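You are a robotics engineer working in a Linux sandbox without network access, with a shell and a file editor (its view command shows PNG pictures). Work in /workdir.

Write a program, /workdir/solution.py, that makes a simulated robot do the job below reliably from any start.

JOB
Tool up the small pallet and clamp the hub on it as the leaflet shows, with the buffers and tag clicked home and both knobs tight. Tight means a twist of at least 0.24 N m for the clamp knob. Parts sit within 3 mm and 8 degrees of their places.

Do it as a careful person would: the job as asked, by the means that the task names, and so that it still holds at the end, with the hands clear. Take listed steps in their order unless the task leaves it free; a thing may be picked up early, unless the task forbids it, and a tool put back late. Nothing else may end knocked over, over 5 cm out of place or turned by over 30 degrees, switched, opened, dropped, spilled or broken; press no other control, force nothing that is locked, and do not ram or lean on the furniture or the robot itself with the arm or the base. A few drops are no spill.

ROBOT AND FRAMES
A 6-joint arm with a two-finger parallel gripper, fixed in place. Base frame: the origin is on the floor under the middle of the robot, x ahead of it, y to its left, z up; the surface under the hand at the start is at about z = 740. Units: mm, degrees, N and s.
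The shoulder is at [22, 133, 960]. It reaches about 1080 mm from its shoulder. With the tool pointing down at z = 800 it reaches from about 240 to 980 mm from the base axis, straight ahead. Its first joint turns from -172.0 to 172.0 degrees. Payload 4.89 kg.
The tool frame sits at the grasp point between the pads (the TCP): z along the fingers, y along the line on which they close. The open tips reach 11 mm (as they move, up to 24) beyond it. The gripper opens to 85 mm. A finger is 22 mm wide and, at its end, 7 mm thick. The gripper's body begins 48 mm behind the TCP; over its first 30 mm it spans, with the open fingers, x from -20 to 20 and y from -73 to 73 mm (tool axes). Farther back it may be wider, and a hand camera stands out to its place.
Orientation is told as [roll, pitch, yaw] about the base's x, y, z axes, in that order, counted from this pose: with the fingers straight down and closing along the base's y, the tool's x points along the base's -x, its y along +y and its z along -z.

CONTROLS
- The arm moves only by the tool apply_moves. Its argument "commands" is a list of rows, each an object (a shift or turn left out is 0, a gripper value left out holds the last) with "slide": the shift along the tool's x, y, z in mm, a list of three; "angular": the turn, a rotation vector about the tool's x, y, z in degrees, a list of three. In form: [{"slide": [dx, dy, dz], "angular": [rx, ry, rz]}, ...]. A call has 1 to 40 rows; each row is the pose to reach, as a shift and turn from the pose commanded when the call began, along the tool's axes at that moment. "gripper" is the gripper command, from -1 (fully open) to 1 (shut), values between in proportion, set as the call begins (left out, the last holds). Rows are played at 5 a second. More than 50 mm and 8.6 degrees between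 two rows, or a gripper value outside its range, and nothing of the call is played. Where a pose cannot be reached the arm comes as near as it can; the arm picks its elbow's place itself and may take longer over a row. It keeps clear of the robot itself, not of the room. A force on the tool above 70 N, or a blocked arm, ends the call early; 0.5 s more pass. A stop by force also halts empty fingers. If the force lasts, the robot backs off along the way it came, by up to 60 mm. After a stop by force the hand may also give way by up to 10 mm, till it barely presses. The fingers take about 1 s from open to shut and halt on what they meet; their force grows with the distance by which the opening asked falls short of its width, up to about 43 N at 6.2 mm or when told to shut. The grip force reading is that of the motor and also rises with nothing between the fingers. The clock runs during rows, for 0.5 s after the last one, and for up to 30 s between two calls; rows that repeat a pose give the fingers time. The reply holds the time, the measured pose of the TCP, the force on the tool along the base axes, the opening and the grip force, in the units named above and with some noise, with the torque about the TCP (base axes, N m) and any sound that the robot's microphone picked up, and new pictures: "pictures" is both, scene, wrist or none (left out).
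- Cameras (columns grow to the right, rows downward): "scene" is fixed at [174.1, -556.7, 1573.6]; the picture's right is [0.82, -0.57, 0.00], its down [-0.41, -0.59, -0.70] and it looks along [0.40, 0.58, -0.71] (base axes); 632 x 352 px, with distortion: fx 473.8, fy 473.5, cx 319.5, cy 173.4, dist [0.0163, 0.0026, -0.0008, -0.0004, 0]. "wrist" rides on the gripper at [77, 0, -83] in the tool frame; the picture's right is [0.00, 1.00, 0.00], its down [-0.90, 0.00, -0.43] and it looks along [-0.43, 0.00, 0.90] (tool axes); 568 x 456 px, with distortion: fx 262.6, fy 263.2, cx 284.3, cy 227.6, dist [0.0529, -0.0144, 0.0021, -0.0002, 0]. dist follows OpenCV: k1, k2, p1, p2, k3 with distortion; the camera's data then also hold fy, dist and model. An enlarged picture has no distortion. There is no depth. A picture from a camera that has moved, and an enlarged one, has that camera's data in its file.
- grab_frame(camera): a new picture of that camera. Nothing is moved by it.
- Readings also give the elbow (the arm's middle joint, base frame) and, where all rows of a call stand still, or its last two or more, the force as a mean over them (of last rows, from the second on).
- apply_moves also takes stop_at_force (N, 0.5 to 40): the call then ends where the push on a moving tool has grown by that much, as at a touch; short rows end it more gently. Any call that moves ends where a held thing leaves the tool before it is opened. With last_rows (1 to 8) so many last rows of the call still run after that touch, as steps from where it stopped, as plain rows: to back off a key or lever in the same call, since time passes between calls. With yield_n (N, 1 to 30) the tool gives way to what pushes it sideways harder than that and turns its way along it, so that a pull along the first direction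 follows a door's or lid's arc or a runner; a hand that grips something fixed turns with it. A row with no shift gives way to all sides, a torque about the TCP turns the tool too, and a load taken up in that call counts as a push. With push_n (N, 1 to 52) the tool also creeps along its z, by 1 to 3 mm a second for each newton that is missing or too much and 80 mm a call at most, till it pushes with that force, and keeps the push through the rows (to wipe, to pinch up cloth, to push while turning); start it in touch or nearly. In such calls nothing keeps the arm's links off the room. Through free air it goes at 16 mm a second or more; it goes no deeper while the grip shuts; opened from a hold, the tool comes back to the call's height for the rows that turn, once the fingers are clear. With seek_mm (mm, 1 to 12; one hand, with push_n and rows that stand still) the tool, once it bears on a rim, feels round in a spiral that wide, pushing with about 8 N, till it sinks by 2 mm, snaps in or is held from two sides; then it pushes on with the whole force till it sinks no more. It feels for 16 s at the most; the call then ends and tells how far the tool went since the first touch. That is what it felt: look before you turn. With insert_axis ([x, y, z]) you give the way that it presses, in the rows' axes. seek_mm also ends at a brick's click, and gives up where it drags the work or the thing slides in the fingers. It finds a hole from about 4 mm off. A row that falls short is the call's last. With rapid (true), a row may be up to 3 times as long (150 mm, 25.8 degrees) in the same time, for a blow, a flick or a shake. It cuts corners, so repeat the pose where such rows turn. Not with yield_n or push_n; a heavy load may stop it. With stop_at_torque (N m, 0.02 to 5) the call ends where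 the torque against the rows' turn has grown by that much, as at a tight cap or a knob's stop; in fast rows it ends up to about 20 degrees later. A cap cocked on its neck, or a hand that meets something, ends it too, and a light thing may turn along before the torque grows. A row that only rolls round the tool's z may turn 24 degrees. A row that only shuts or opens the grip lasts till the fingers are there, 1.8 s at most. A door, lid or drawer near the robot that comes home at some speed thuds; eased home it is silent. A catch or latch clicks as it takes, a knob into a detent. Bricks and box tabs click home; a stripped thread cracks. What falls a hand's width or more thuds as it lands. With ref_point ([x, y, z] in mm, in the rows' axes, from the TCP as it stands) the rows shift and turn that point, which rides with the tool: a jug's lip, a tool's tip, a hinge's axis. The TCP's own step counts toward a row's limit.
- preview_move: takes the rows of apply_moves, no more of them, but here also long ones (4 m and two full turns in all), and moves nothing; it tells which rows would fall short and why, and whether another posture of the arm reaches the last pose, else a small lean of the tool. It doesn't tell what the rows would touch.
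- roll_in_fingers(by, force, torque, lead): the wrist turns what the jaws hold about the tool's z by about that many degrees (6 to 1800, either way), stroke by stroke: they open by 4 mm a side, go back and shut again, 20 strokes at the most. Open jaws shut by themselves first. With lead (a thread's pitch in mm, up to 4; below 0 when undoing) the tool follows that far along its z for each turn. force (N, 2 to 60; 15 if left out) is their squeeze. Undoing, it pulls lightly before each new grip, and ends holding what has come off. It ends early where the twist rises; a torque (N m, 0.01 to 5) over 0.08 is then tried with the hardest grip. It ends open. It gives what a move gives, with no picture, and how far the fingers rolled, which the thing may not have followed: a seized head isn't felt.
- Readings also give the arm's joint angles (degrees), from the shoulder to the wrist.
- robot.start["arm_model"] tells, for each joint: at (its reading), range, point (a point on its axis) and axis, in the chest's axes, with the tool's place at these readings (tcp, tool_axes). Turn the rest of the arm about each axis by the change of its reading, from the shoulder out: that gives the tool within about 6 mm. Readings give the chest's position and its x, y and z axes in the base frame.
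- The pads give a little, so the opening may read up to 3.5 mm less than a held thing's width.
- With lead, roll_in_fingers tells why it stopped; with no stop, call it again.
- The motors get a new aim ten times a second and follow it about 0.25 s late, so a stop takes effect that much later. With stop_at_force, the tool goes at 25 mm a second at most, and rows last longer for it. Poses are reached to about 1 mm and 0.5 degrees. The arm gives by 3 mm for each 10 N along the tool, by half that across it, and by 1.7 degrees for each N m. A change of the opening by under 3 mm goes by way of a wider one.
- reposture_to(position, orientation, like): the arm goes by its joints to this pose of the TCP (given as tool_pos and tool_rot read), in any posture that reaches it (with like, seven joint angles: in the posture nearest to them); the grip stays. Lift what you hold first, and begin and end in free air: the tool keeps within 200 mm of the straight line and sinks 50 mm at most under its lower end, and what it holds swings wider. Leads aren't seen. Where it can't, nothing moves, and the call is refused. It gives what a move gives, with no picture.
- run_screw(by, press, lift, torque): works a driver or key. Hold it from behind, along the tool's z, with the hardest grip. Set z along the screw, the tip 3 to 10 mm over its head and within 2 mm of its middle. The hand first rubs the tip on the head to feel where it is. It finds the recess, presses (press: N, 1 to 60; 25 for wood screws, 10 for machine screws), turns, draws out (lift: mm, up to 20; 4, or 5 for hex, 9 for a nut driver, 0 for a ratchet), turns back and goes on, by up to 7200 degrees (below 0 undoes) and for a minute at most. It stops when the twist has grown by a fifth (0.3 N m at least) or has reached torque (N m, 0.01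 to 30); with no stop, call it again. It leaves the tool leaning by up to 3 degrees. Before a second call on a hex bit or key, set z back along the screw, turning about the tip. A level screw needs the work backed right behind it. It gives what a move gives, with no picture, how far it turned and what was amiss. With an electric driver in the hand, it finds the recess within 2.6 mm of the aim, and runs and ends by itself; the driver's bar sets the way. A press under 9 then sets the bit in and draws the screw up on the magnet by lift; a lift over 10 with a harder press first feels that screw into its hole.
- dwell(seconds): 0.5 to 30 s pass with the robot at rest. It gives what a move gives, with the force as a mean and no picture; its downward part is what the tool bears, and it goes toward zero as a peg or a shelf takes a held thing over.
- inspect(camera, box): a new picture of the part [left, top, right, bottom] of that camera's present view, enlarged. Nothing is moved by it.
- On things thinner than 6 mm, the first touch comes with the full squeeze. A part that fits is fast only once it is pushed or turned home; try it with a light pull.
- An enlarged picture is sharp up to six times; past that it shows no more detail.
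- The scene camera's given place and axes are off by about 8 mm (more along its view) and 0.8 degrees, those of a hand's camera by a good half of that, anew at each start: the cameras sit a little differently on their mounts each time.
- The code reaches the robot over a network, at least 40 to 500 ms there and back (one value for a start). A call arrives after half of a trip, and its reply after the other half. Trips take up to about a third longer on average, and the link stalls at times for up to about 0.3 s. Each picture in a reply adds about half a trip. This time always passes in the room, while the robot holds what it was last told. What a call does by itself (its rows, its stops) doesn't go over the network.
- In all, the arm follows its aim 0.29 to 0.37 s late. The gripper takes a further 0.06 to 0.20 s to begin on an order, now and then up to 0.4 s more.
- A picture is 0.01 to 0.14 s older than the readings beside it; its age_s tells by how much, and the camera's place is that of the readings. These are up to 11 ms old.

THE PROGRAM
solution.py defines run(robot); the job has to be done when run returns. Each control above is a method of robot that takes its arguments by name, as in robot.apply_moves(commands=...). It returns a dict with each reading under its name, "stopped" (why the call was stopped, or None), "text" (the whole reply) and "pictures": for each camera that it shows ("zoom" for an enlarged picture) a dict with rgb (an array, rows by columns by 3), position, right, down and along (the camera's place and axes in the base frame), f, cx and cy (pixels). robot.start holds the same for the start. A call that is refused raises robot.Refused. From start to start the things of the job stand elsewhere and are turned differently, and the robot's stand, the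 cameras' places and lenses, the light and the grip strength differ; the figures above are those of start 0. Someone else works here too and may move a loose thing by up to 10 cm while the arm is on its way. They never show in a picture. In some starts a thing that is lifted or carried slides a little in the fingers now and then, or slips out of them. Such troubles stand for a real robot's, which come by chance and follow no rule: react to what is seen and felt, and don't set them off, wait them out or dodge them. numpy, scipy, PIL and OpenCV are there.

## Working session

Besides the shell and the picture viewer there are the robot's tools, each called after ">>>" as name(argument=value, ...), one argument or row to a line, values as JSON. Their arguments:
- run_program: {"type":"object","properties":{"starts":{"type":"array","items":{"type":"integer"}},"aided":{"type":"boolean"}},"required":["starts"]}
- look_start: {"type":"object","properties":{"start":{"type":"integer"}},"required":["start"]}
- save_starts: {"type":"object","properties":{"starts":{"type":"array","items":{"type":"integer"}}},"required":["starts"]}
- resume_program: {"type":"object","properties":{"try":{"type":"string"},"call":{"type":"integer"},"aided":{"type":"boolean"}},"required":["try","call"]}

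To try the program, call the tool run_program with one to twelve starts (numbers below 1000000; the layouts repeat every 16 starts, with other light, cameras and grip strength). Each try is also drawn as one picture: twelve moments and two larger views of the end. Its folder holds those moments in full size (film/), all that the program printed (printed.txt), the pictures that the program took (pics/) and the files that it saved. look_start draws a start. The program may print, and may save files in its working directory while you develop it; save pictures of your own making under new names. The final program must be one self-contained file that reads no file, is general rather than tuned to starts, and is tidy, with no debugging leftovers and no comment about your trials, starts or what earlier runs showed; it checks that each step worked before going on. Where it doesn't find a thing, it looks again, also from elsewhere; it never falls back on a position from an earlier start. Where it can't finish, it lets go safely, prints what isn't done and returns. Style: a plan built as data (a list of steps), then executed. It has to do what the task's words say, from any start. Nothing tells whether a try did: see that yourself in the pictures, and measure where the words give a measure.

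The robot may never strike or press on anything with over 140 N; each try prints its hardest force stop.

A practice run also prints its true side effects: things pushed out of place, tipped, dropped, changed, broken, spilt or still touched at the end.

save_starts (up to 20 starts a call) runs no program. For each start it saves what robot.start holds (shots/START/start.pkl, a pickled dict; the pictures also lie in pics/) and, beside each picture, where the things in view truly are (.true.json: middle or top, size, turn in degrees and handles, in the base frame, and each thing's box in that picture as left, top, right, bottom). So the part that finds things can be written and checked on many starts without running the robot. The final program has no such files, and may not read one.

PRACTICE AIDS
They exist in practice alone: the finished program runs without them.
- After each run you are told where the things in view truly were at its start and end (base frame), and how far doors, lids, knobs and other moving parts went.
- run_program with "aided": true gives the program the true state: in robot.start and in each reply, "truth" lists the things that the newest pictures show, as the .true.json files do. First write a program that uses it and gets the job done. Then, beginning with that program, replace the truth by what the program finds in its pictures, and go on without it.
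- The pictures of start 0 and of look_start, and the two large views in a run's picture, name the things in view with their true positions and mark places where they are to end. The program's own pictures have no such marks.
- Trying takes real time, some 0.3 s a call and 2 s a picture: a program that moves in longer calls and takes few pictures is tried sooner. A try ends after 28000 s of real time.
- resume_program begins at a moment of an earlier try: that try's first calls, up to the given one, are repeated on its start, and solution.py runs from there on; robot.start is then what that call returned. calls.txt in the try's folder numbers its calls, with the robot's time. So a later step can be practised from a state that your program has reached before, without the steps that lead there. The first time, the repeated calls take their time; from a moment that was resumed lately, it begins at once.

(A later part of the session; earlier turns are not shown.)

>>> run_program(
  starts=[0],
)

```text
start 0: the program ran to its end; ended at 321 s after 184 calls; force stops 0; side effects: none; picture: runs/009_start0/film.png
truly, at the start (base frame, mm): small pallet middle [660.0, 50.0, 773.0], turned -90.0 degrees; rest pad middle [542.0, 338.0, 752.0], turned -16.0 degrees; rest pad middle [726.0, 433.0, 752.0], turned -16.0 degrees; rest pad middle [651.0, 212.0, 752.0], turned 65.0 degrees; centre pin middle [462.0, 347.0, 763.0], turned 121.0 degrees; index pin middle [620.0, 480.0, 758.0], turned 41.0 degrees; heel post middle [740.0, -329.0, 762.0], turned 27.0 degrees; strap clamp middle [477.0, 156.0, 746.0], turned -38.0 degrees; heel post middle [705.0, -133.0, 762.0], turned 60.0 degrees; strap clamp middle [635.0, -116.0, 746.0], turned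 7.0 degrees; flanged hub middle [781.0, 346.0, 756.0], turned -86.0 degrees; corner buffer middle [542.0, -95.0, 753.0], turned 65.0 degrees; corner buffer middle [815.0, -317.0, 753.0], turned -98.0 degrees; corner buffer middle [507.0, -180.0, 753.0], turned -40.0 degrees; corner buffer middle [814.0, -248.0, 753.0], turned -20.0 degrees; data tag middle [464.0, -74.0, 750.0], turned -127.0 degrees
truly, at the end (base frame, mm): small pallet middle [659.0, 48.0, 773.0], turned -90.0 degrees; rest pad middle [726.0, 433.0, 752.0], turned -16.0 degrees; centre pin middle [462.0, 347.0, 763.0], turned 121.0 degrees; heel post middle [740.0, -329.0, 762.0], turned 27.0 degrees; strap clamp middle [477.0, 156.0, 746.0], turned -38.0 degrees; heel post middle [705.0, -133.0, 762.0], turned 60.0 degrees; strap clamp middle [635.0, -116.0, 746.0], turned 7.0 degrees; corner buffer middle [542.0, -95.0, 753.0], turned 65.0 degrees; corner buffer middle [591.0, -59.0, 760.0], turned -20.0 degrees; corner buffer middle [814.0, -248.0, 753.0], turned -20.0 degrees; data tag middle [464.0, -74.0, 750.0], turned -127.0 degrees; clamp knob middle [770.0, 493.0, 753.0], turned -148.0 degrees; clamp knob middle [777.0, -149.0, 753.0], turned -118.0 degrees; buffer board middle [650.0, -240.0, 749.0], turned -90.0 degrees; post board middle [755.0, -250.0, 749.0], turned -90.0 degrees; pallet leaflet middle [922.0, 31.0, 873.0], turned -92.0 degrees
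                                                                                                                                                                                                                                                                                                                                                                                                                                                                                                                                                                                                                                                                                                                                                                                                                                                                                                                                                                                                                                                                                                                                                                                                                                                                                                                                                                                                                                                                                                                                                                                                                                                                                                                                                                                                                                                                                                                                                                                                                                                                                                                                                                                                                                                                                                                                                                                                                                                                                                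                                                                  calls 184 pics 62 cpu 31 real 196
```

```bash
cd /workdir && ls runs && grep -v '^      #' runs/009_start0/printed.txt | cut -c1-260 | head -80; wc -l src/*.py
```

```text
002_start1
003_start0
004_start0
005_start0
006_start0
007_start0
008_start3
008_start5
008_start6
009_start0
  find_pallet 0.76 [660.5  50.7 743.1] lean0.0 yaw-90.0
  leaflet 0.73 [828.   35.7 740. ] lean0.0 yaw-2.2
  calib [-2.6  -2.93  0.31 -0.15  0.09  0.09  0.4 ] [659.3  49.3 741.4] lean0.1 yaw-90.0 0.183
  leaflet 0.79 [826.9  33.8 740. ] lean0.0 yaw-2.3
  stock flanged hub 0.88 [780. 345. 757.]; strap clamp 0.88 [ 634. -117.  747.]; data tag 0.88 [463. -75. 752.]; strap clamp 0.86 [477. 156. 747.]; clamp knob 0.84 [ 776. -150.  754.]; corner buffer 0.81 [ 813. -249.  755.]; corner buffer 0.80 [ 813. -318.  75
== corner buffer (-106, -68) call 52 t87.4 cpu23
    grasp [330.   0.   1.] r 794
  stock corner buffer 0.70 [ 813. -248.  755.]
    grasp [330.   0.   1.] r 818
     match pick 0.64 [0.5 1.  0. ]
     match pick 0.64 [-0.5  0.   0. ]
    inhand 0.51 [ 0.88 -0.32 35.93] ax[-0.2 -0.2] yaw150.3 exp [ 0.41  0.06 35.93] ax[-0.  -0.2] yaw150.3
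     match track_pallet 0.76 [0. 0. 0.]
     match track_pallet 0.77 [0. 0. 0.]
    pallet [659.2  49.5 741.9] lean0.0 yaw-90.0
     match track_pallet 0.58 [0. 0. 0.]
     match track_pallet 0.77 [0. 0. 0.]
     match track_pallet 0.58 [0. 0. 0.]
    pallet [659.2  49.5 741.9] lean0.0 yaw-90.0
    inhand 0.55 [ 1.08 -0.36 35.78] ax[-0.4 -0.1] yaw150.3 exp [ 0.88 -0.32 35.93] ax[-0.2 -0.2] yaw150.3
    lower left -0.5 xy [-0.37  0.13] ['snap']
     match track_pallet 0.5 [0. 0. 0.]
     match track_pallet 0.52 [0. 0. 0.]
    pallet [658.9  49.4 742.2] lean0.0 yaw-89.9
     match verify 0.63 [-1.   0.5  0. ]
== corner buffer (106, -68) call 79 t152.2 cpu25
    grasp [320.   0.   1.] r 481
  stock corner buffer 0.70 [ 505. -180.  755.]
    grasp [320.   0.   1.] r 481
     match pick 0.67 [0.5 0.5 0. ]
     match pick 0.67 [-0.5  0.5  0. ]
    inhand 0.57 [ 2.43 -0.58 36.59] ax[-0.6 -0. ] yaw140.1 exp [ 1.65  0.   36.72] ax[-0.4 -0. ] yaw140.1
     match track_pallet 0.7 [0. 0. 0.]
     match track_pallet 0.72 [0. 0. 0.]
    pallet [658.8  49.1 741.4] lean0.0 yaw-89.9
     match track_pallet 0.49 [0. 0. 0.]
     match track_pallet 0.72 [0. 0. 0.]
     match track_pallet 0.5 [0. 0. 0.]
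    pallet [658.9  49.2 741.3] lean0.0 yaw-89.9
    inhand 0.58 [ 2.82 -0.55 36.26] ax[-0.9 -0.1] yaw140.1 exp [ 2.43 -0.58 36.59] ax[-0.6 -0. ] yaw140.1
    lower left -0.56 xy [0.37 0.55] ['snap']
     match track_pallet 0.27 [-1.  0.  0.]
     match track_pallet 0.29 [0. 0. 0.]
  find_pallet 0.7 [659.1  48.8 740.6] lean0.0 yaw-89.9
Setback: the pallet was not where it had been.
== corner buffer (106, -68) call 119 t210.1 cpu26
    grasp [330.   0.   1.] r 490
  stock corner buffer 0.72 [587. -59. 771.]; corner buffer 0.70 [540. -96. 755.]
    grasp [340.   0.   1.] r 531
     match pick 0.6 [-2.  3.  0.]
     match pick 0.6 [0.  0.5 0. ]
Setback: the fingers did not close on the corner buffer.
== corner buffer (106, -68) call 129 t230.0 cpu27
    grasp [339.96   0.     1.  ] r 529
  stock corner buffer 0.73 [590. -58. 771.]; corner buffer 0.72 [540. -96. 755.]
    grasp [340.   0.   1.] r 533
     match pick 0.59 [-4.   2.5  0. ]
     match pick 0.62 [0. 0. 0.]
Setback: the fingers did not close on the corner buffer.
== corner buffer (106, -68) call 144 t254.7 cpu28
    grasp [340.02   0.     1.  ] r 529
  stock corner buffer 0.73 [589. -58. 771.]; corner buffer 0.72 [540. -96. 755.]
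    grasp [340.   0.   1.] r 533
     match pick 0.59 [-4.  1.  0.]
     match pick 0.6 [-0.5  0.   0. ]
Setback: the fingers did not close on the corner buffer.
== corner buffer (106, -68) call 159 t278.8 cpu29
    grasp [339.98   0.     1.  ] r 529
  stock corner buffer 0.73 [589. -59. 771.]; corner buffer 0.71 [541. -96. 755.]
    grasp [340.   0.   1.] r 533
     match pick 0.61 [-4.  2.  0.]
     match pick 0.62 [0. 0. 0.]
Setback: the fingers did not close on the corner buffer.
== corner buffer (106, -68) call 174 t303.4 cpu30
    grasp [340.01   0.     1.  ] r 529
  stock corner buffer 0.73 [590. -59. 771.]; corner buffer 0.72 [540. -96. 755.]
    grasp [340.   0.   1.] r 533
     match pick 0.6 [-4.  2.  0.]
     match pick 0.62 [0. 0. 0.]
Setback: the fingers did not close on the corner buffer.
   87 src/00_head.py
  183 src/10_shapes.py
  342 src/20_vision.py
  146 src/30_arm.py
  293 src/40_bench.py
  333 src/50_fitter.py
   33 src/90_plan.py
 1417 total
```

```bash
cd /workdir && cat src/00_head.py src/10_shapes.py src/20_vision.py
```

```text
"""Tools up the small pallet and clamps the hub on it, in the order of the leaflet.

Things are found by fitting their edges to pictures of the wrist camera, which is first
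calibrated on the pallet. Lengths are in mm, angles in degrees, poses are 4 x 4 matrices.
"""
import copy
from dataclasses import dataclass
from functools import cached_property

import cv2
import numpy as np
from scipy.optimize import least_squares
from scipy.spatial import ConvexHull, cKDTree
from scipy.spatial.transform import Rotation

UP = np.array([0.0, 0.0, 1.0])
TABLE_Z = 740.0


class Setback(Exception):
    """A step did not work this time, and may be tried again."""


# ---------------------------------------------------------------- poses

def pose(at=(0, 0, 0), rot=None):
    result = np.eye(4)
    result[:3, 3] = at
    if rot is not None:
        result[:3, :3] = rot
    return result


def turn(x=0.0, y=0.0, z=0.0):
    return Rotation.from_rotvec([x, y, z], degrees=True).as_matrix()


def rotvec(rot):
    return Rotation.from_matrix(rot[:3, :3]).as_rotvec(degrees=True)


def inverse(frame):
    return pose(-frame[:3, :3].T @ frame[:3, 3], frame[:3, :3].T)


def carry(frame, points):
    return np.asarray(points, float) @ frame[:3, :3].T + frame[:3, 3]


def shifted(frame, by):
    return pose(frame[:3, 3] + by, frame[:3, :3])


def heading(vector):
    return np.degrees(np.arctan2(vector[1], vector[0]))


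def lean(frame):
    """The angle between a frame's z and the vertical."""
    return np.degrees(np.arccos(np.clip(frame[2, 2], -1, 1)))


def wrap(angle, period=360.0):
    return (angle + period / 2) % period - period / 2


def length(vectors):
    return np.linalg.norm(vectors, axis=-1)


def unit(vectors):
    return vectors / np.maximum(length(vectors), 1e-9)[..., None]


def compass(count, start=0.0):
    """Level unit vectors, evenly spread."""
    angles = np.radians(start + np.arange(count) * 360 / count)
    return np.c_[np.cos(angles), np.sin(angles), np.zeros(count)]


def grid(centre, reach, step):
    """A level square of points, as rows (y) by columns (x) by 3."""
    ticks = np.arange(-round(reach / step), round(reach / step) + 1) * step
    x, y = np.meshgrid(ticks, ticks)
    return np.stack([x, y, 0 * x], -1) + np.asarray(centre, float)


# ---------------------------------------------------------------- shapes

def circle_edge(radius, z, at=(0, 0), bright=0):
    """Edge rows: point, tangent, and the way to the brighter side where that is known."""
    spokes = compass(int(np.clip(4 * radius, 8, 60)))
    return np.c_[radius * spokes + [*at, z], np.cross(UP, spokes), bright * spokes]


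def line_edge(start, end, spacing, bright=0):
    count = max(2, int(length(end - start) / spacing))
    points = np.linspace(start, end, 2 * count + 1)[1::2]
    tangent = np.tile(unit(end - start), (count, 1))
    return np.c_[points, tangent, bright * np.cross(tangent, UP)]


class Shape:
    """A turned profile [(radius, z)] and/or a prism (corners, low, high), with its edges."""

    def __init__(self, profile=(), prism=None, circles=(), bright=0):
        self.profile = np.array(profile, float).reshape(-1, 2)
        self.prism = prism
        edges = [circle_edge(*circle) for circle in circles]
        hull = [radius * compass(24) + z * UP for radius, z in self.profile]
        if prism:
            corners, low, high = prism
            corners = np.c_[corners, np.zeros(len(corners))]
            corners = corners[np.argsort(heading(corners.T))]
            following = np.roll(corners, -1, 0)
            self.sectors = heading(corners.T)
            self.walls = unit(np.cross(following - corners, UP))
            self.wall_gaps = (self.walls * corners).sum(1)
            for z in (low, high):
                hull.append(corners + z * UP)
                edges += [line_edge(a + z * UP, b + z * UP, 4 if bright else 2, bright)
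                          for a, b in zip(corners, following)]
        self.edges = np.vstack(edges)
        self.hull = np.vstack(hull)
        self.height = self.hull[:, 2].max()
        self.middle = (self.hull[:, 2].min() + self.height) / 2 * UP
        self.size = length(self.hull - self.middle).max()

    def holds(self, points, inset=0.12):
        """Which points lie inside."""
        z = points[..., 2]
        inside = np.zeros(z.shape, bool)
        if len(self.profile):
            radii, levels = self.profile.T
            limit = np.minimum(np.interp(z - inset, levels, radii, 0, 0),
                               np.interp(z + inset, levels, radii, 0, 0))
            inside |= np.hypot(points[..., 0], points[..., 1]) < limit - inset
        if self.prism:
            wall = np.searchsorted(self.sectors, heading(np.moveaxis(points, -1, 0))) - 1
            inside |= (((points * self.walls[wall]).sum(-1) < self.wall_gaps[wall] - inset)
                       & (z > self.prism[1] + inset) & (z < self.prism[2] - inset))
        return inside

    def hides(self, points, eye):
        """Which points the shape hides from the eye."""
        rays = unit(eye - points)
        nearest = ((self.middle - points) * rays).sum(1)
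        half = self.size ** 2 - length(self.middle - points) ** 2 + nearest ** 2
        passing = np.flatnonzero((half > 0) & (nearest + np.sqrt(np.abs(half)) > 0.5))
        nearest, half = nearest[passing, None], np.sqrt(half[passing, None])
        entry = np.maximum(nearest - half, 0.5)
        steps = entry + (nearest + half - entry) * np.linspace(0, 1, 24) ** 1.7
        hidden = np.zeros(len(points), bool)
        hidden[passing] = self.holds(
            points[passing, None] + steps[..., None] * rays[passing, None]).any(1)
        return hidden

    def outline(self, eye):
        """Edge rows of the creases, and of the lines where the eye grazes a turned face."""
        rows = [self.edges]
        for (r0, z0), (r1, z1) in zip(self.profile, self.profile[1:]):
            if z1 - z0 < 2:
                continue
            graze = (r0 + (r1 - r0) * (eye[2] - z0) / (z1 - z0)) / max(length(eye[:2]), 1e-6)
            for sign in (-1, 1) if abs(graze) < 0.9 else ():
                spoke = compass(1, heading(eye) + sign * np.degrees(np.arccos(graze)))[0]
                start, end = r0 * spoke + z0 * UP, r1 * spoke + z1 * UP
                across = length(np.cross(unit(end - start), unit(eye - start)))
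                rows.append(line_edge(start, end, 1.2 / max(across, 0.05)))
        return np.vstack(rows)

    @cached_property
    def skin(self):
        """Points all over the surface."""
        ticks = [np.arange(low - 1.5, high + 3, 3.0)
                 for low, high in zip(self.hull.min(0), self.hull.max(0))]
        points = np.stack(np.meshgrid(*ticks), -1).reshape(-1, 3)
        shell = points[self.holds(points, 0) & ~self.holds(points, 2.5)]
        bands = [np.interp(z, *self.profile.T[::-1]) * compass(16) + z * UP
                 for z in (np.linspace(*self.profile[[0, -1], 1], 16) if len(self.profile) else ())]
        return np.vstack([shell, self.edges[:, :3], *bands])

    @cached_property
    def lies(self):
        """The poses, other than upright, in which the shape can rest on a level surface."""
        rim = self.hull[:, 1:] if not len(self.profile) else self.hull[:, ::2]
        hull = ConvexHull(rim)
        result = []
        for (a, b), (*normal, gap) in zip(rim[hull.simplices], hull.equations):
            balance = (self.middle[1:] * 1.15 - a) @ unit(b - a)
            if (normal[0] > -1e-6 and normal[1] > -0.99 and length(b - a) > 7
                    and -2 < balance < length(b - a) + 2):
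                result.append(pose(-gap * UP, turn(x=-90 - heading(normal))))
        return result


def box(size_x, size_y, low, high, bright=0):
    corners = [(x * size_x / 2, y * size_y / 2) for x in (-1, 1) for y in (-1, 1)]
    return Shape(prism=(corners, low, high), bright=bright)


def mirrored(corners):
    return [(x, side * y) for x, y in corners for side in (-1, 1)]


@dataclass(frozen=True, eq=False)
class Part:
    name: str
    shape: Shape
    colour: str
    width: float           # between the fingers
    waist: float           # the height at which it is held
    period: float = 0      # the turn after which it looks the same; 0 if it is round
    flats: float = 0       # the turn between the ways in which it can be held; 0 for any


BUFFER = Part("corner buffer", Shape(
    [(3.2, 0), (4, 1.2), (4, 9), (10.4, 9), (11, 9.8), (11, 23), (9, 27)],
    circles=[(3.9, 1.2), (10.9, 9.8), (10.95, 23), (9, 26.8)]), "yellow", 22, 17.5)
TAG = Part("data tag", Shape(
    [(5, 0), (6, 1.2), (6, 8), (12.6, 8), (13, 8.5), (13, 20), (12, 21)],
    circles=[(5.9, 1.2), (12.9, 8.3), (12.95, 19.9), (9.2, 21), (8.2, 21), (6, 21), (5, 21)]),
    "green", 26, 16)
CENTRE_PIN = Part("centre pin", Shape(
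    [(4, 0), (5, 1.5), (5, 9), (8.6, 9), (9.5, 10.3), (9.5, 38), (6, 46)],
    circles=[(4.9, 1.5), (9.4, 10.3), (9.5, 38), (5.9, 46)]), "grey", 19, 26)
INDEX_PIN = Part("index pin", Shape(
    [(2.2, 0), (3, 1), (3, 9), (5.2, 9), (6, 10), (6, 22.4), (5.4, 23), (3.3, 23), (3.3, 31),
     (1.5, 36)], circles=[(2.9, 1), (5.95, 10), (5.95, 22.5), (1.5, 36)]), "red", 12, 17.5)
REST_PAD = Part("rest pad", Shape(
    [(3.2, 0), (4, 1.2), (4, 9), (7.2, 9), (8, 9.8), (8, 23.7), (7, 25)],
    circles=[(3.9, 1.2), (7.95, 9.8), (7.95, 23.7), (7, 25)]), "brass", 16, 17.5)
HEEL_POST = Part("heel post", Shape(
    [(4, 0), (5, 1.2), (5, 9), (7, 9), (8, 10), (8, 36.4), (7.6, 37), (3, 37), (3, 41), (1.5, 44)],
    circles=[(4.9, 1.2), (7.9, 10), (7.8, 36.8), (3, 37), (1.5, 44)]), "grey", 16, 26)
HUB = Part("flanged hub", Shape(
    [(47.7, 0), (47.9, 12), (20, 12), (20, 32)],
    circles=[(47.7, 0), (47.8, 12), (19.9, 32), (10.1, 32, (0, 0), 1)]
    + [(4.1, 12, 35 * spoke[:2], 1) for spoke in compass(4)]), "grey", 40, 21, period=90)
STRAP = Part("strap clamp", Shape(
    prism=(mirrored([(-36.8, 6), (-25, 11.9), (35, 11.9), (36.8, 10)]), 0, 12),
    circles=[(4.9, 12, (-7, 0), 1), (4, 12, (25, 0), 1)]), "blue", 24, 7.5, period=360, flats=90)
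KNOB = Part("clamp knob", Shape(
    [(9, 0), (9, 12)], prism=(np.r_[16.9 * compass(12, 15), 15.3 * compass(12)][:, :2], 12, 26),
    circles=[(9, 0), (4.3, 0), (4.3, 26)]), "orange", 33, 18.5, period=30, flats=30)

DECK = 16.0  # the height of the pallet's top
CORNER_HOLES = [(-106, -68), (106, -68), (106, 68), (-106, 68)]
TAG_HOLE, CENTRE_HOLE, INDEX_HOLE = (-56, -66), (0, 0), (0, -35)
PAD_HOLES = [(0, 36), (-31.18, -18), (31.18, -18)]
POST_HOLES = [(-96, 0), (96, 0)]
STUDS = [(-64, 0), (64, 0)]
RINGS = ([(hole, 5.55) for hole in CORNER_HOLES + PAD_HOLES]
         + [(hole, 6.55) for hole in POST_HOLES + [CENTRE_HOLE]]
         + [(TAG_HOLE, 7.55), (INDEX_HOLE, 4.55)])
PLATE = Shape(
    prism=(mirrored([(-125, 77.5), (-115, 87.5), (115, 87.5), (125, 77.5)]), 0, DECK), bright=1,
    circles=[(radius - 0.75 * side, DECK, hole, side) for hole, radius in RINGS for side in (-1, 1)])
STUD = Shape([(4, 0), (4, 47.6), (3.1, 49)], circles=[(3.1, 49)])
BARE_PALLET = [(PLATE, pose())] + [(STUD, pose((*stud, DECK))) for stud in STUDS]

LEAFLET = [(box(297, 420, -1, 0, bright=-1), pose(rot=turn(y=-62)) @ pose((148.5, 0, 0)))]
LEAFLET_FACE = carry(LEAFLET[0][1], grid((0, 0, 0), 1, 0.04).reshape(-1, 3) * [148.5, 210, 0])


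def alone(part):
    """A model is a list of shapes with their poses; this is the model of one part."""
    return [(part.shape, pose())]


# ---------------------------------------------------------------- pictures

COLOURS = {  # hue, its tolerance, the least and the most saturation
    "yellow": (52, 14, 0.5, 1), "brass": (48, 14, 0.35, 0.9), "green": (140, 35, 0.25, 1),
    "red": (0, 14, 0.45, 1), "orange": (18, 13, 0.45, 1), "blue": (220, 22, 0.3, 1),
    "grey": (0, 181, 0, 0.28), "wood": (42, 22, 0.2, 1)}
FINGER, KNUCKLE, LINKAGE = box(22, 14, -38, 0), box(28, 26, -54, -36), box(40, 60, -100, -52)


def finger_reach(opening):
    """How far the fingertips stand beyond the tool point."""
    return np.interp(opening, [0, 20, 34, 50, 68, 85], [24, 24.1, 23.2, 21, 17, 11])


def finger_model(tool, opening):
    return [(shape, tool @ pose((0, side * (opening / 2 + shape.hull[:, 1].max()),
                                 finger_reach(opening))))
            for shape in (FINGER, KNUCKLE, LINKAGE) for side in (-1, 1)]


def sample(image, pixels):
    """The image's values at pixels of any shape; zero outside."""
    flat = pixels.reshape(-1, 2).astype(np.float32)
    padded = np.pad(flat, ((0, 512 - len(flat) % 512), (0, 0))).reshape(-1, 512, 2)
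    values = cv2.remap(image, padded, None, cv2.INTER_LINEAR).reshape(-1, *image.shape[2:])
    return values[:len(flat)].reshape(*pixels.shape[:-1], *image.shape[2:])


class View:
    """An undistorted picture with its camera, and the shapes known to stand in its way."""

    def __init__(self, picture, mount, tint, screens=()):
        self.rgb = np.asarray(picture["rgb"], np.float32) / np.float32(tint)
        axes = np.c_[picture["right"], picture["down"], picture["along"]]
        self.given = pose(picture["position"], Rotation.from_matrix(axes).as_matrix())
        self.given_f = picture["f"]
        self.centre = np.array([picture["cx"], picture["cy"]])
        self.screens = list(screens)
        self.tool = None
        self.cache = {}
        self.remount(mount)

    def remount(self, mount):
        """Corrects the camera by a shift, a turn and a change of focal length in per cent."""
        self.camera = self.given @ pose(mount[:3], turn(*mount[3:6]))
        self.eye = self.camera[:3, 3]
        self.f = self.given_f * (1 + mount[6] / 100)
        return self

    def behind(self, screens):
        other = copy.copy(self)
        other.screens = self.screens + list(screens)
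        return other

    def project(self, points):
        local = (points - self.eye) @ self.camera[:3, :3]
        return self.centre + self.f * local[..., :2] / np.maximum(local[..., 2:], 1)

    def scale(self, point):
        """Pixels to the mm."""
        return self.f / max((point - self.eye) @ self.camera[:3, 2], 1)

    def frames(self, points, border=3):
        pixels = self.project(points)
        return ((pixels > border) & (pixels < np.array(self.rgb.shape[1::-1]) - 1 - border)).all(-1)

    def shows(self, points, screens=()):
        seen = self.frames(points)
        for shape, frame in [*screens, *self.screens]:
            back = inverse(frame)
            seen[seen] = ~shape.hides(carry(back, points[seen]), carry(back, self.eye))
        return seen

    def open_area(self):
        """A mask of the pixels that no screen covers."""
        key = ("open", len(self.screens))
        if key not in self.cache:
            self.cache[key] = np.ones(self.rgb.shape[:2], np.float32)
            for shape, frame in self.screens:
                corners = np.clip(self.project(carry(frame, shape.hull)), -2e4, 2e4)
                cv2.fillConvexPoly(self.cache[key], cv2.convexHull(np.int32(corners)), 0)
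        return self.cache[key]

    def contour(self, model, frame, count=None):
        """The model's edge points in sight, their normals in the picture, and their polarity."""
        placed = [(shape, frame @ place) for shape, place in model]
        rows = []
        for shape, place in placed:
            own = shape.outline(carry(inverse(place), self.eye)).reshape(-1, 3, 3) @ place[:3, :3].T
            own[:, 0] += place[:3, 3]
            rows.append(own)
        rows = np.vstack(rows)
        rows = rows[::max(1, len(rows) // count) if count else 1]
        points, tangents, brighter = rows[self.shows(rows[:, 0], placed)].transpose(1, 0, 2)
        pixels = self.project(points)
        normals = unit(self.project(points + 0.1 * tangents) - pixels)[:, ::-1] * [1, -1]
        polarity = np.sign(((self.project(points + 0.1 * brighter) - pixels) * normals).sum(1))
        return points, normals, polarity * brighter.any(1)

    def colour(self, name):
        """A mask of the pixels of that colour."""
        if name not in self.cache:
            smooth = cv2.GaussianBlur(self.rgb, (0, 0), 0.8)
            hue, saturation, value = cv2.split(cv2.cvtColor(smooth, cv2.COLOR_RGB2HSV))
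            middle, tolerance, least, most = COLOURS[name]
            self.cache[name] = np.float32((np.abs(wrap(hue - middle)) < tolerance) & (value > 22)
                                          & (saturation >= least) & (saturation <= most))
        return self.cache[name]

    def shade(self):
        """Brightness, as a share of the table's."""
        grey = cv2.GaussianBlur(self.rgb.max(2), (0, 0), 1.0)
        light = grey > 0.55 * np.percentile(grey, 85)
        return grey / np.float32(np.median(grey[light]))

    def edge_field(self, blur):
        """Edges as vectors at twice their angle, each no longer than one, spread by blur px."""
        octave = round(2 * np.log2(max(blur, 0.7))) / 2
        if octave not in self.cache:
            blur = 2 ** octave
            smooth = cv2.GaussianBlur(self.rgb, (0, 0), blur)
            gx, gy = (cv2.Sobel(smooth, -1, *order) * (blur / 8) for order in ((1, 0), (0, 1)))
            power = (gx ** 2 + gy ** 2).sum(2)
            field = np.dstack([(gx ** 2 - gy ** 2).sum(2), (2 * gx * gy).sum(2)])
            self.cache[octave] = np.float32(field / (power + 1.5 + 4 * np.median(power))[..., None])
        return self.cache[octave]

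    def find_edges(self, points, normals, polarity, reach):
        """How far along each normal the best edge lies, in px, and how distinct it is."""
        count = int(np.ceil(reach * 2)) + 2
        steps = np.arange(-count, count + 1) / 2
        pixels = self.project(points)[:, None] + steps[:, None] * normals[:, None]
        sideways = normals[:, None, ::-1] * [1, -1]
        if "smooth" not in self.cache:
            self.cache["smooth"] = cv2.GaussianBlur(self.rgb, (0, 0), 0.7)
        profile = sum(sample(self.cache["smooth"], pixels + k * sideways) for k in (-1, 0, 1)) / 3
        slope = profile[:, 2:] - profile[:, :-2]
        strength = np.sqrt((slope ** 2).mean(2)) * (slope.sum(2) * polarity[:, None] >= 0)
        before, here, after = strength[:, :-2], strength[:, 1:-1], strength[:, 2:]
        merit = np.sqrt(here) * (here >= before) * (here > after)
        best = np.arange(len(points)), (merit * np.exp(-(steps[2:-2] / reach) ** 2)).argmax(1)
        bend = np.maximum(2 * here[best] - before[best] - after[best], 1e-6)
        offsets = steps[2:-2][best[1]] + np.clip((after[best] - before[best]) / bend, -1, 1) / 4
        power = merit[best] ** 4
        return offsets, power / (power + 2.5)


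def match(views, model, frame, reach, step, count=70):
    """Slides the model over a level square; gives its best score and the pose there."""
    shifts = grid((0, 0, 0), reach, step).reshape(-1, 3)
    total, weight = np.zeros(len(shifts)), 0.15 * count
    for view in views:
        points, normals, _ = view.contour(model, frame, count)
        if len(points):
            field = view.edge_field(0.5 * step * view.scale(frame[:3, 3]))
            doubled = np.c_[normals[:, 0] ** 2 - normals[:, 1] ** 2, 2 * normals.prod(1)]
            total += np.einsum("spk,pk->s", sample(field, view.project(points + shifts[:, None])),
                               doubled)
            weight += len(points)
    return total.max() / weight, shifted(frame, shifts[total.argmax()])


def fit(views, model, frame, slack, reaches=(1.5, 0.8, 0.4, 0.4), axes=None):
    """Draws the model onto the edges in the views; gives the share found and the pose.

    slack tells how far it may be off along and about each of the axes (by default the
    base's, at the model's origin).
    """
    axes = pose(frame[:3, 3]) if axes is None else axes
    stiffness = 1 / np.maximum(slack, 1e-4) ** 2
    change, share, now = np.zeros(6), 0.0, frame
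    for reach in reaches:
        slopes, gaps, weights, spreads = [], [], [], []
        for view in views:
            points, normals, polarity = view.contour(model, now)
            if not len(points):
                continue
            scale = view.scale(points.mean(0))
            offsets, distinct = view.find_edges(points, normals, polarity, max(reach * scale, 1.5))
            ways = [np.broadcast_to(axis, points.shape) for axis in axes[:3, :3].T]
            ways += [np.radians(np.cross(axis, points - axes[:3, 3])) for axis in axes[:3, :3].T]
            moves = view.project(points + 0.01 * np.array(ways)) - view.project(points)
            slopes.append((moves * normals).sum(2).T / 0.01 / scale)
            gaps.append(offsets / scale)
            weights.append(distinct)
            spreads.append(np.full(len(points), max(0.45 * reach, 0.6 / scale)))
        if not slopes:
            return 0.0, frame
        slopes, gaps, weights, spreads = map(np.concatenate, (slopes, gaps, weights, spreads))
        step = np.zeros(6)
        for _ in range(6):
            trust = weights / (spreads ** 2 + (gaps - slopes @ step) ** 2) / 4
            step = np.linalg.solve((slopes.T * trust) @ slopes + np.diag(stiffness),
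                                   slopes.T @ (trust * gaps) - stiffness * change)
        change += step
        share = np.sum(weights * np.exp(-((gaps - slopes @ step) / spreads) ** 2 / 4))
        share /= len(gaps) + 5
        now = axes @ pose(change[:3], turn(*change[3:])) @ inverse(axes) @ frame
    return share, now


def blend(views, images, points):
    """The mean over the views of each one's image at these points, and how many show them."""
    total, count = 0, 0
    for view, image in zip(views, images):
        pixels = view.project(points)
        shown = sample(view.open_area(), pixels)
        total, count = total + shown * sample(image, pixels), count + shown
    return total / np.maximum(count, 1), count


def peaks(values, spacing, least, most):
    """The indices of the highest local maxima of a map."""
    tops = (values == cv2.dilate(values, np.ones((spacing, spacing)))) & (values > least)
    chosen = []
    for index in sorted(map(tuple, np.argwhere(tops)), key=lambda index: -values[index]):
        if len(chosen) < most and all(length(np.subtract(index, c)) > spacing / 2 for c in chosen):
            chosen.append(index)
    return chosen


def likely_spots(views, part, centre, reach):
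    """Places where the part's colour shows, or for a grey part, grey edges."""
    points = grid(centre + min(part.shape.height / 2, 15) * UP, reach, 3.0)
    masks = [view.colour(part.colour) for view in views]
    if part.colour == "grey":
        masks = [cv2.erode(mask, np.ones((5, 5))) * length(view.edge_field(1.0))
                 for view, mask in zip(views, masks)]
    amount = blend(views, masks, points)[0]
    blur = part.shape.size / 9
    spot = cv2.GaussianBlur(amount, (0, 0), blur) - cv2.GaussianBlur(amount, (0, 0), 3 * blur)
    most = (50 if part.colour == "grey" else 20) if reach > 200 else 8
    return [points[index] for index in peaks(spot, 7, 0.03, most)]


def colour_share(views, part, frame):
    """How much of the part's place in the views has its colour."""
    points = carry(frame, 0.36 * part.width * compass(8) + part.waist * UP)
    return blend(views, [view.colour(part.colour) for view in views], points)[0].mean()


def detect(views, part, centre, reach, rests, floors):
    """Scored poses, best first, of the part resting in the given ways round about centre."""
    found = []
    for spot in likely_spots(views, part, centre, reach):
        near = sorted((view for view in views if view.frames(spot, 12) and view.shows(spot[None])),
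                      key=lambda view: length(view.eye - spot))[:4]
        if not near:
            continue
        tries = []
        for rest in rests:
            period = part.period if abs(rest[2, 2]) > 0.99 else 360
            base = shifted(rest, -carry(rest, part.shape.middle) * [1, 1, 0])
            tries += [pose((*spot[:2], floor), turn(z=yaw)) @ base for floor in floors(spot)
                      for yaw in np.arange(0, max(period, 1), 10 if period == 30 else 15)]
        rough = [match(near[:3], alone(part), frame, 6 + 0.4 * part.shape.size, 2.0, 50)
                 for frame in tries]
        fine = []
        for _, frame in sorted(rough, key=lambda entry: -entry[0])[:3]:
            middle = pose(carry(frame, part.shape.middle))
            fine += [match(near, alone(part), middle @ pose(rot=turn(z=yaw)) @ inverse(middle)
                           @ frame, 2.4, 0.8, 200)
                     for yaw in ((-6, -3, 0, 3, 6) if part.period or abs(frame[2, 2]) < 0.99
                                 else (0,))]
        score, frame = max(fine, key=lambda entry: entry[0])
        found.append((score * min(1, 0.2 + 2 * colour_share(near, part, frame)), frame))
    distinct = []
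    for score, frame in sorted(found, key=lambda entry: -entry[0]):
        middle = carry(frame, part.shape.middle)
        if all(length(middle - carry(other, part.shape.middle)) > 0.9 * part.width
               for _, other in distinct):
            distinct.append((score, frame))
    return distinct


def find_pallet(views, model, centre, reach):
    """The score and pose of the pallet: a dark rectangle, whose holes tell which way it lies."""
    points = grid(centre + DECK * UP, reach, 4.0)
    dark, count = blend(views, [np.float32(view.shade() < 0.56) for view in views], points)
    dark = np.float32((dark - 0.4) * (count > 0.5))
    tries = []
    for yaw in range(0, 180, 3):
        beyond = (np.abs(grid((0, 0, 0), 180, 4.0) @ turn(z=yaw)) - PLATE.hull.max(0))[..., :2].max(2)
        response = cv2.filter2D(dark, -1, np.float32(2.0 * (beyond < 0) - (beyond < 25)))
        tries.append((response.max(), yaw, points.reshape(-1, 3)[response.argmax()] - DECK * UP))
    _, yaw, at = max(tries, key=lambda entry: entry[0])
    near = sorted(views, key=lambda view: -view.frames(at + PLATE.hull / 2).sum())[:3]
    rough = [match(near, model, pose(at, turn(z=yaw + change)), 8, 2.0, 250)
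             for change in np.arange(-4.5, 5, 1.5)]
    frame = max(rough, key=lambda entry: entry[0])[1]
    ways = [fit(near, model, frame @ pose(rot=turn(z=half)), (3, 3, 3, 0, 0, 2), (3, 2, 1, 1))[1]
            for half in (0, 180)]
    scores = [np.mean([match([view], model, way, 4, 1.0, 900)[0] for view in near]) for way in ways]
    return max(scores), ways[np.argmax(scores)]


def find_leaflet(views, centre, bearing):
    """The score and pose of the leaflet, which stands beyond centre and faces about this way."""
    beyond = centre + 300 * compass(1, bearing)[0]
    tries = []
    for yaw in bearing + np.arange(-48, 49, 4):
        for at in grid(beyond, 160, 160).reshape(-1, 3):
            frame = pose(at, turn(z=yaw))
            near = sorted(views, key=lambda view: -view.frames(carry(frame, LEAFLET_FACE)).sum())
            tries.append(match(near[:6], LEAFLET, frame, 80, 10.0, 40))
    finals = []
    for _, frame in sorted(tries, key=lambda entry: -entry[0])[:8]:
        frame = fit(views, LEAFLET, frame, (15, 15, 0, 0, 0, 4), (16, 12, 8, 5, 3))[1]
        finals.append(match(views, LEAFLET, frame, 3, 3.0, 300))
    return max(finals, key=lambda entry: entry[0])


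def calibrate(views, pallet):
    """The camera's correction, the pallet's pose and the misfit in px, from views of the rings."""
    holes = np.array([(*hole, DECK) for hole, _ in RINGS])
    unknowns = np.zeros(13)
    spread = np.array([5, 5, 5, 0.6, 0.6, 0.6, 1, 20, 20, 20, 0.3, 0.3, 5])

    def placed(values):
        return pallet @ pose(values[7:10], turn(*values[10:]))

    def misses(values, sightings):
        gaps = [view.remount(values).project(carry(placed(values), holes[seen])) - pixels
                for view, seen, pixels in sightings]
        return np.r_[np.concatenate(gaps).ravel() / 0.3, values / spread]

    for reach in (16, 4):
        sightings = []
        for view in views:
            view.remount(unknowns)
            start = match([view], BARE_PALLET, placed(unknowns), reach, 2.0, 400)[1]
            share, frame = fit([view], BARE_PALLET, start, (5, 5, 10, 2, 2, 3), (4, 3, 2, 1, 1, 1))
            seen = view.shows(carry(frame, holes))
            if share > 0.5:
                sightings.append((view, seen, view.project(carry(frame, holes[seen]))))
        if len(sightings) < len(views) - 1:
            return unknowns[:7], pallet, np.inf
        solution = least_squares(misses, unknowns, args=(sightings,), x_scale=spread)
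        unknowns = solution.x
    return unknowns[:7], placed(unknowns), 0.3 * np.std(solution.fun[:-13])
```

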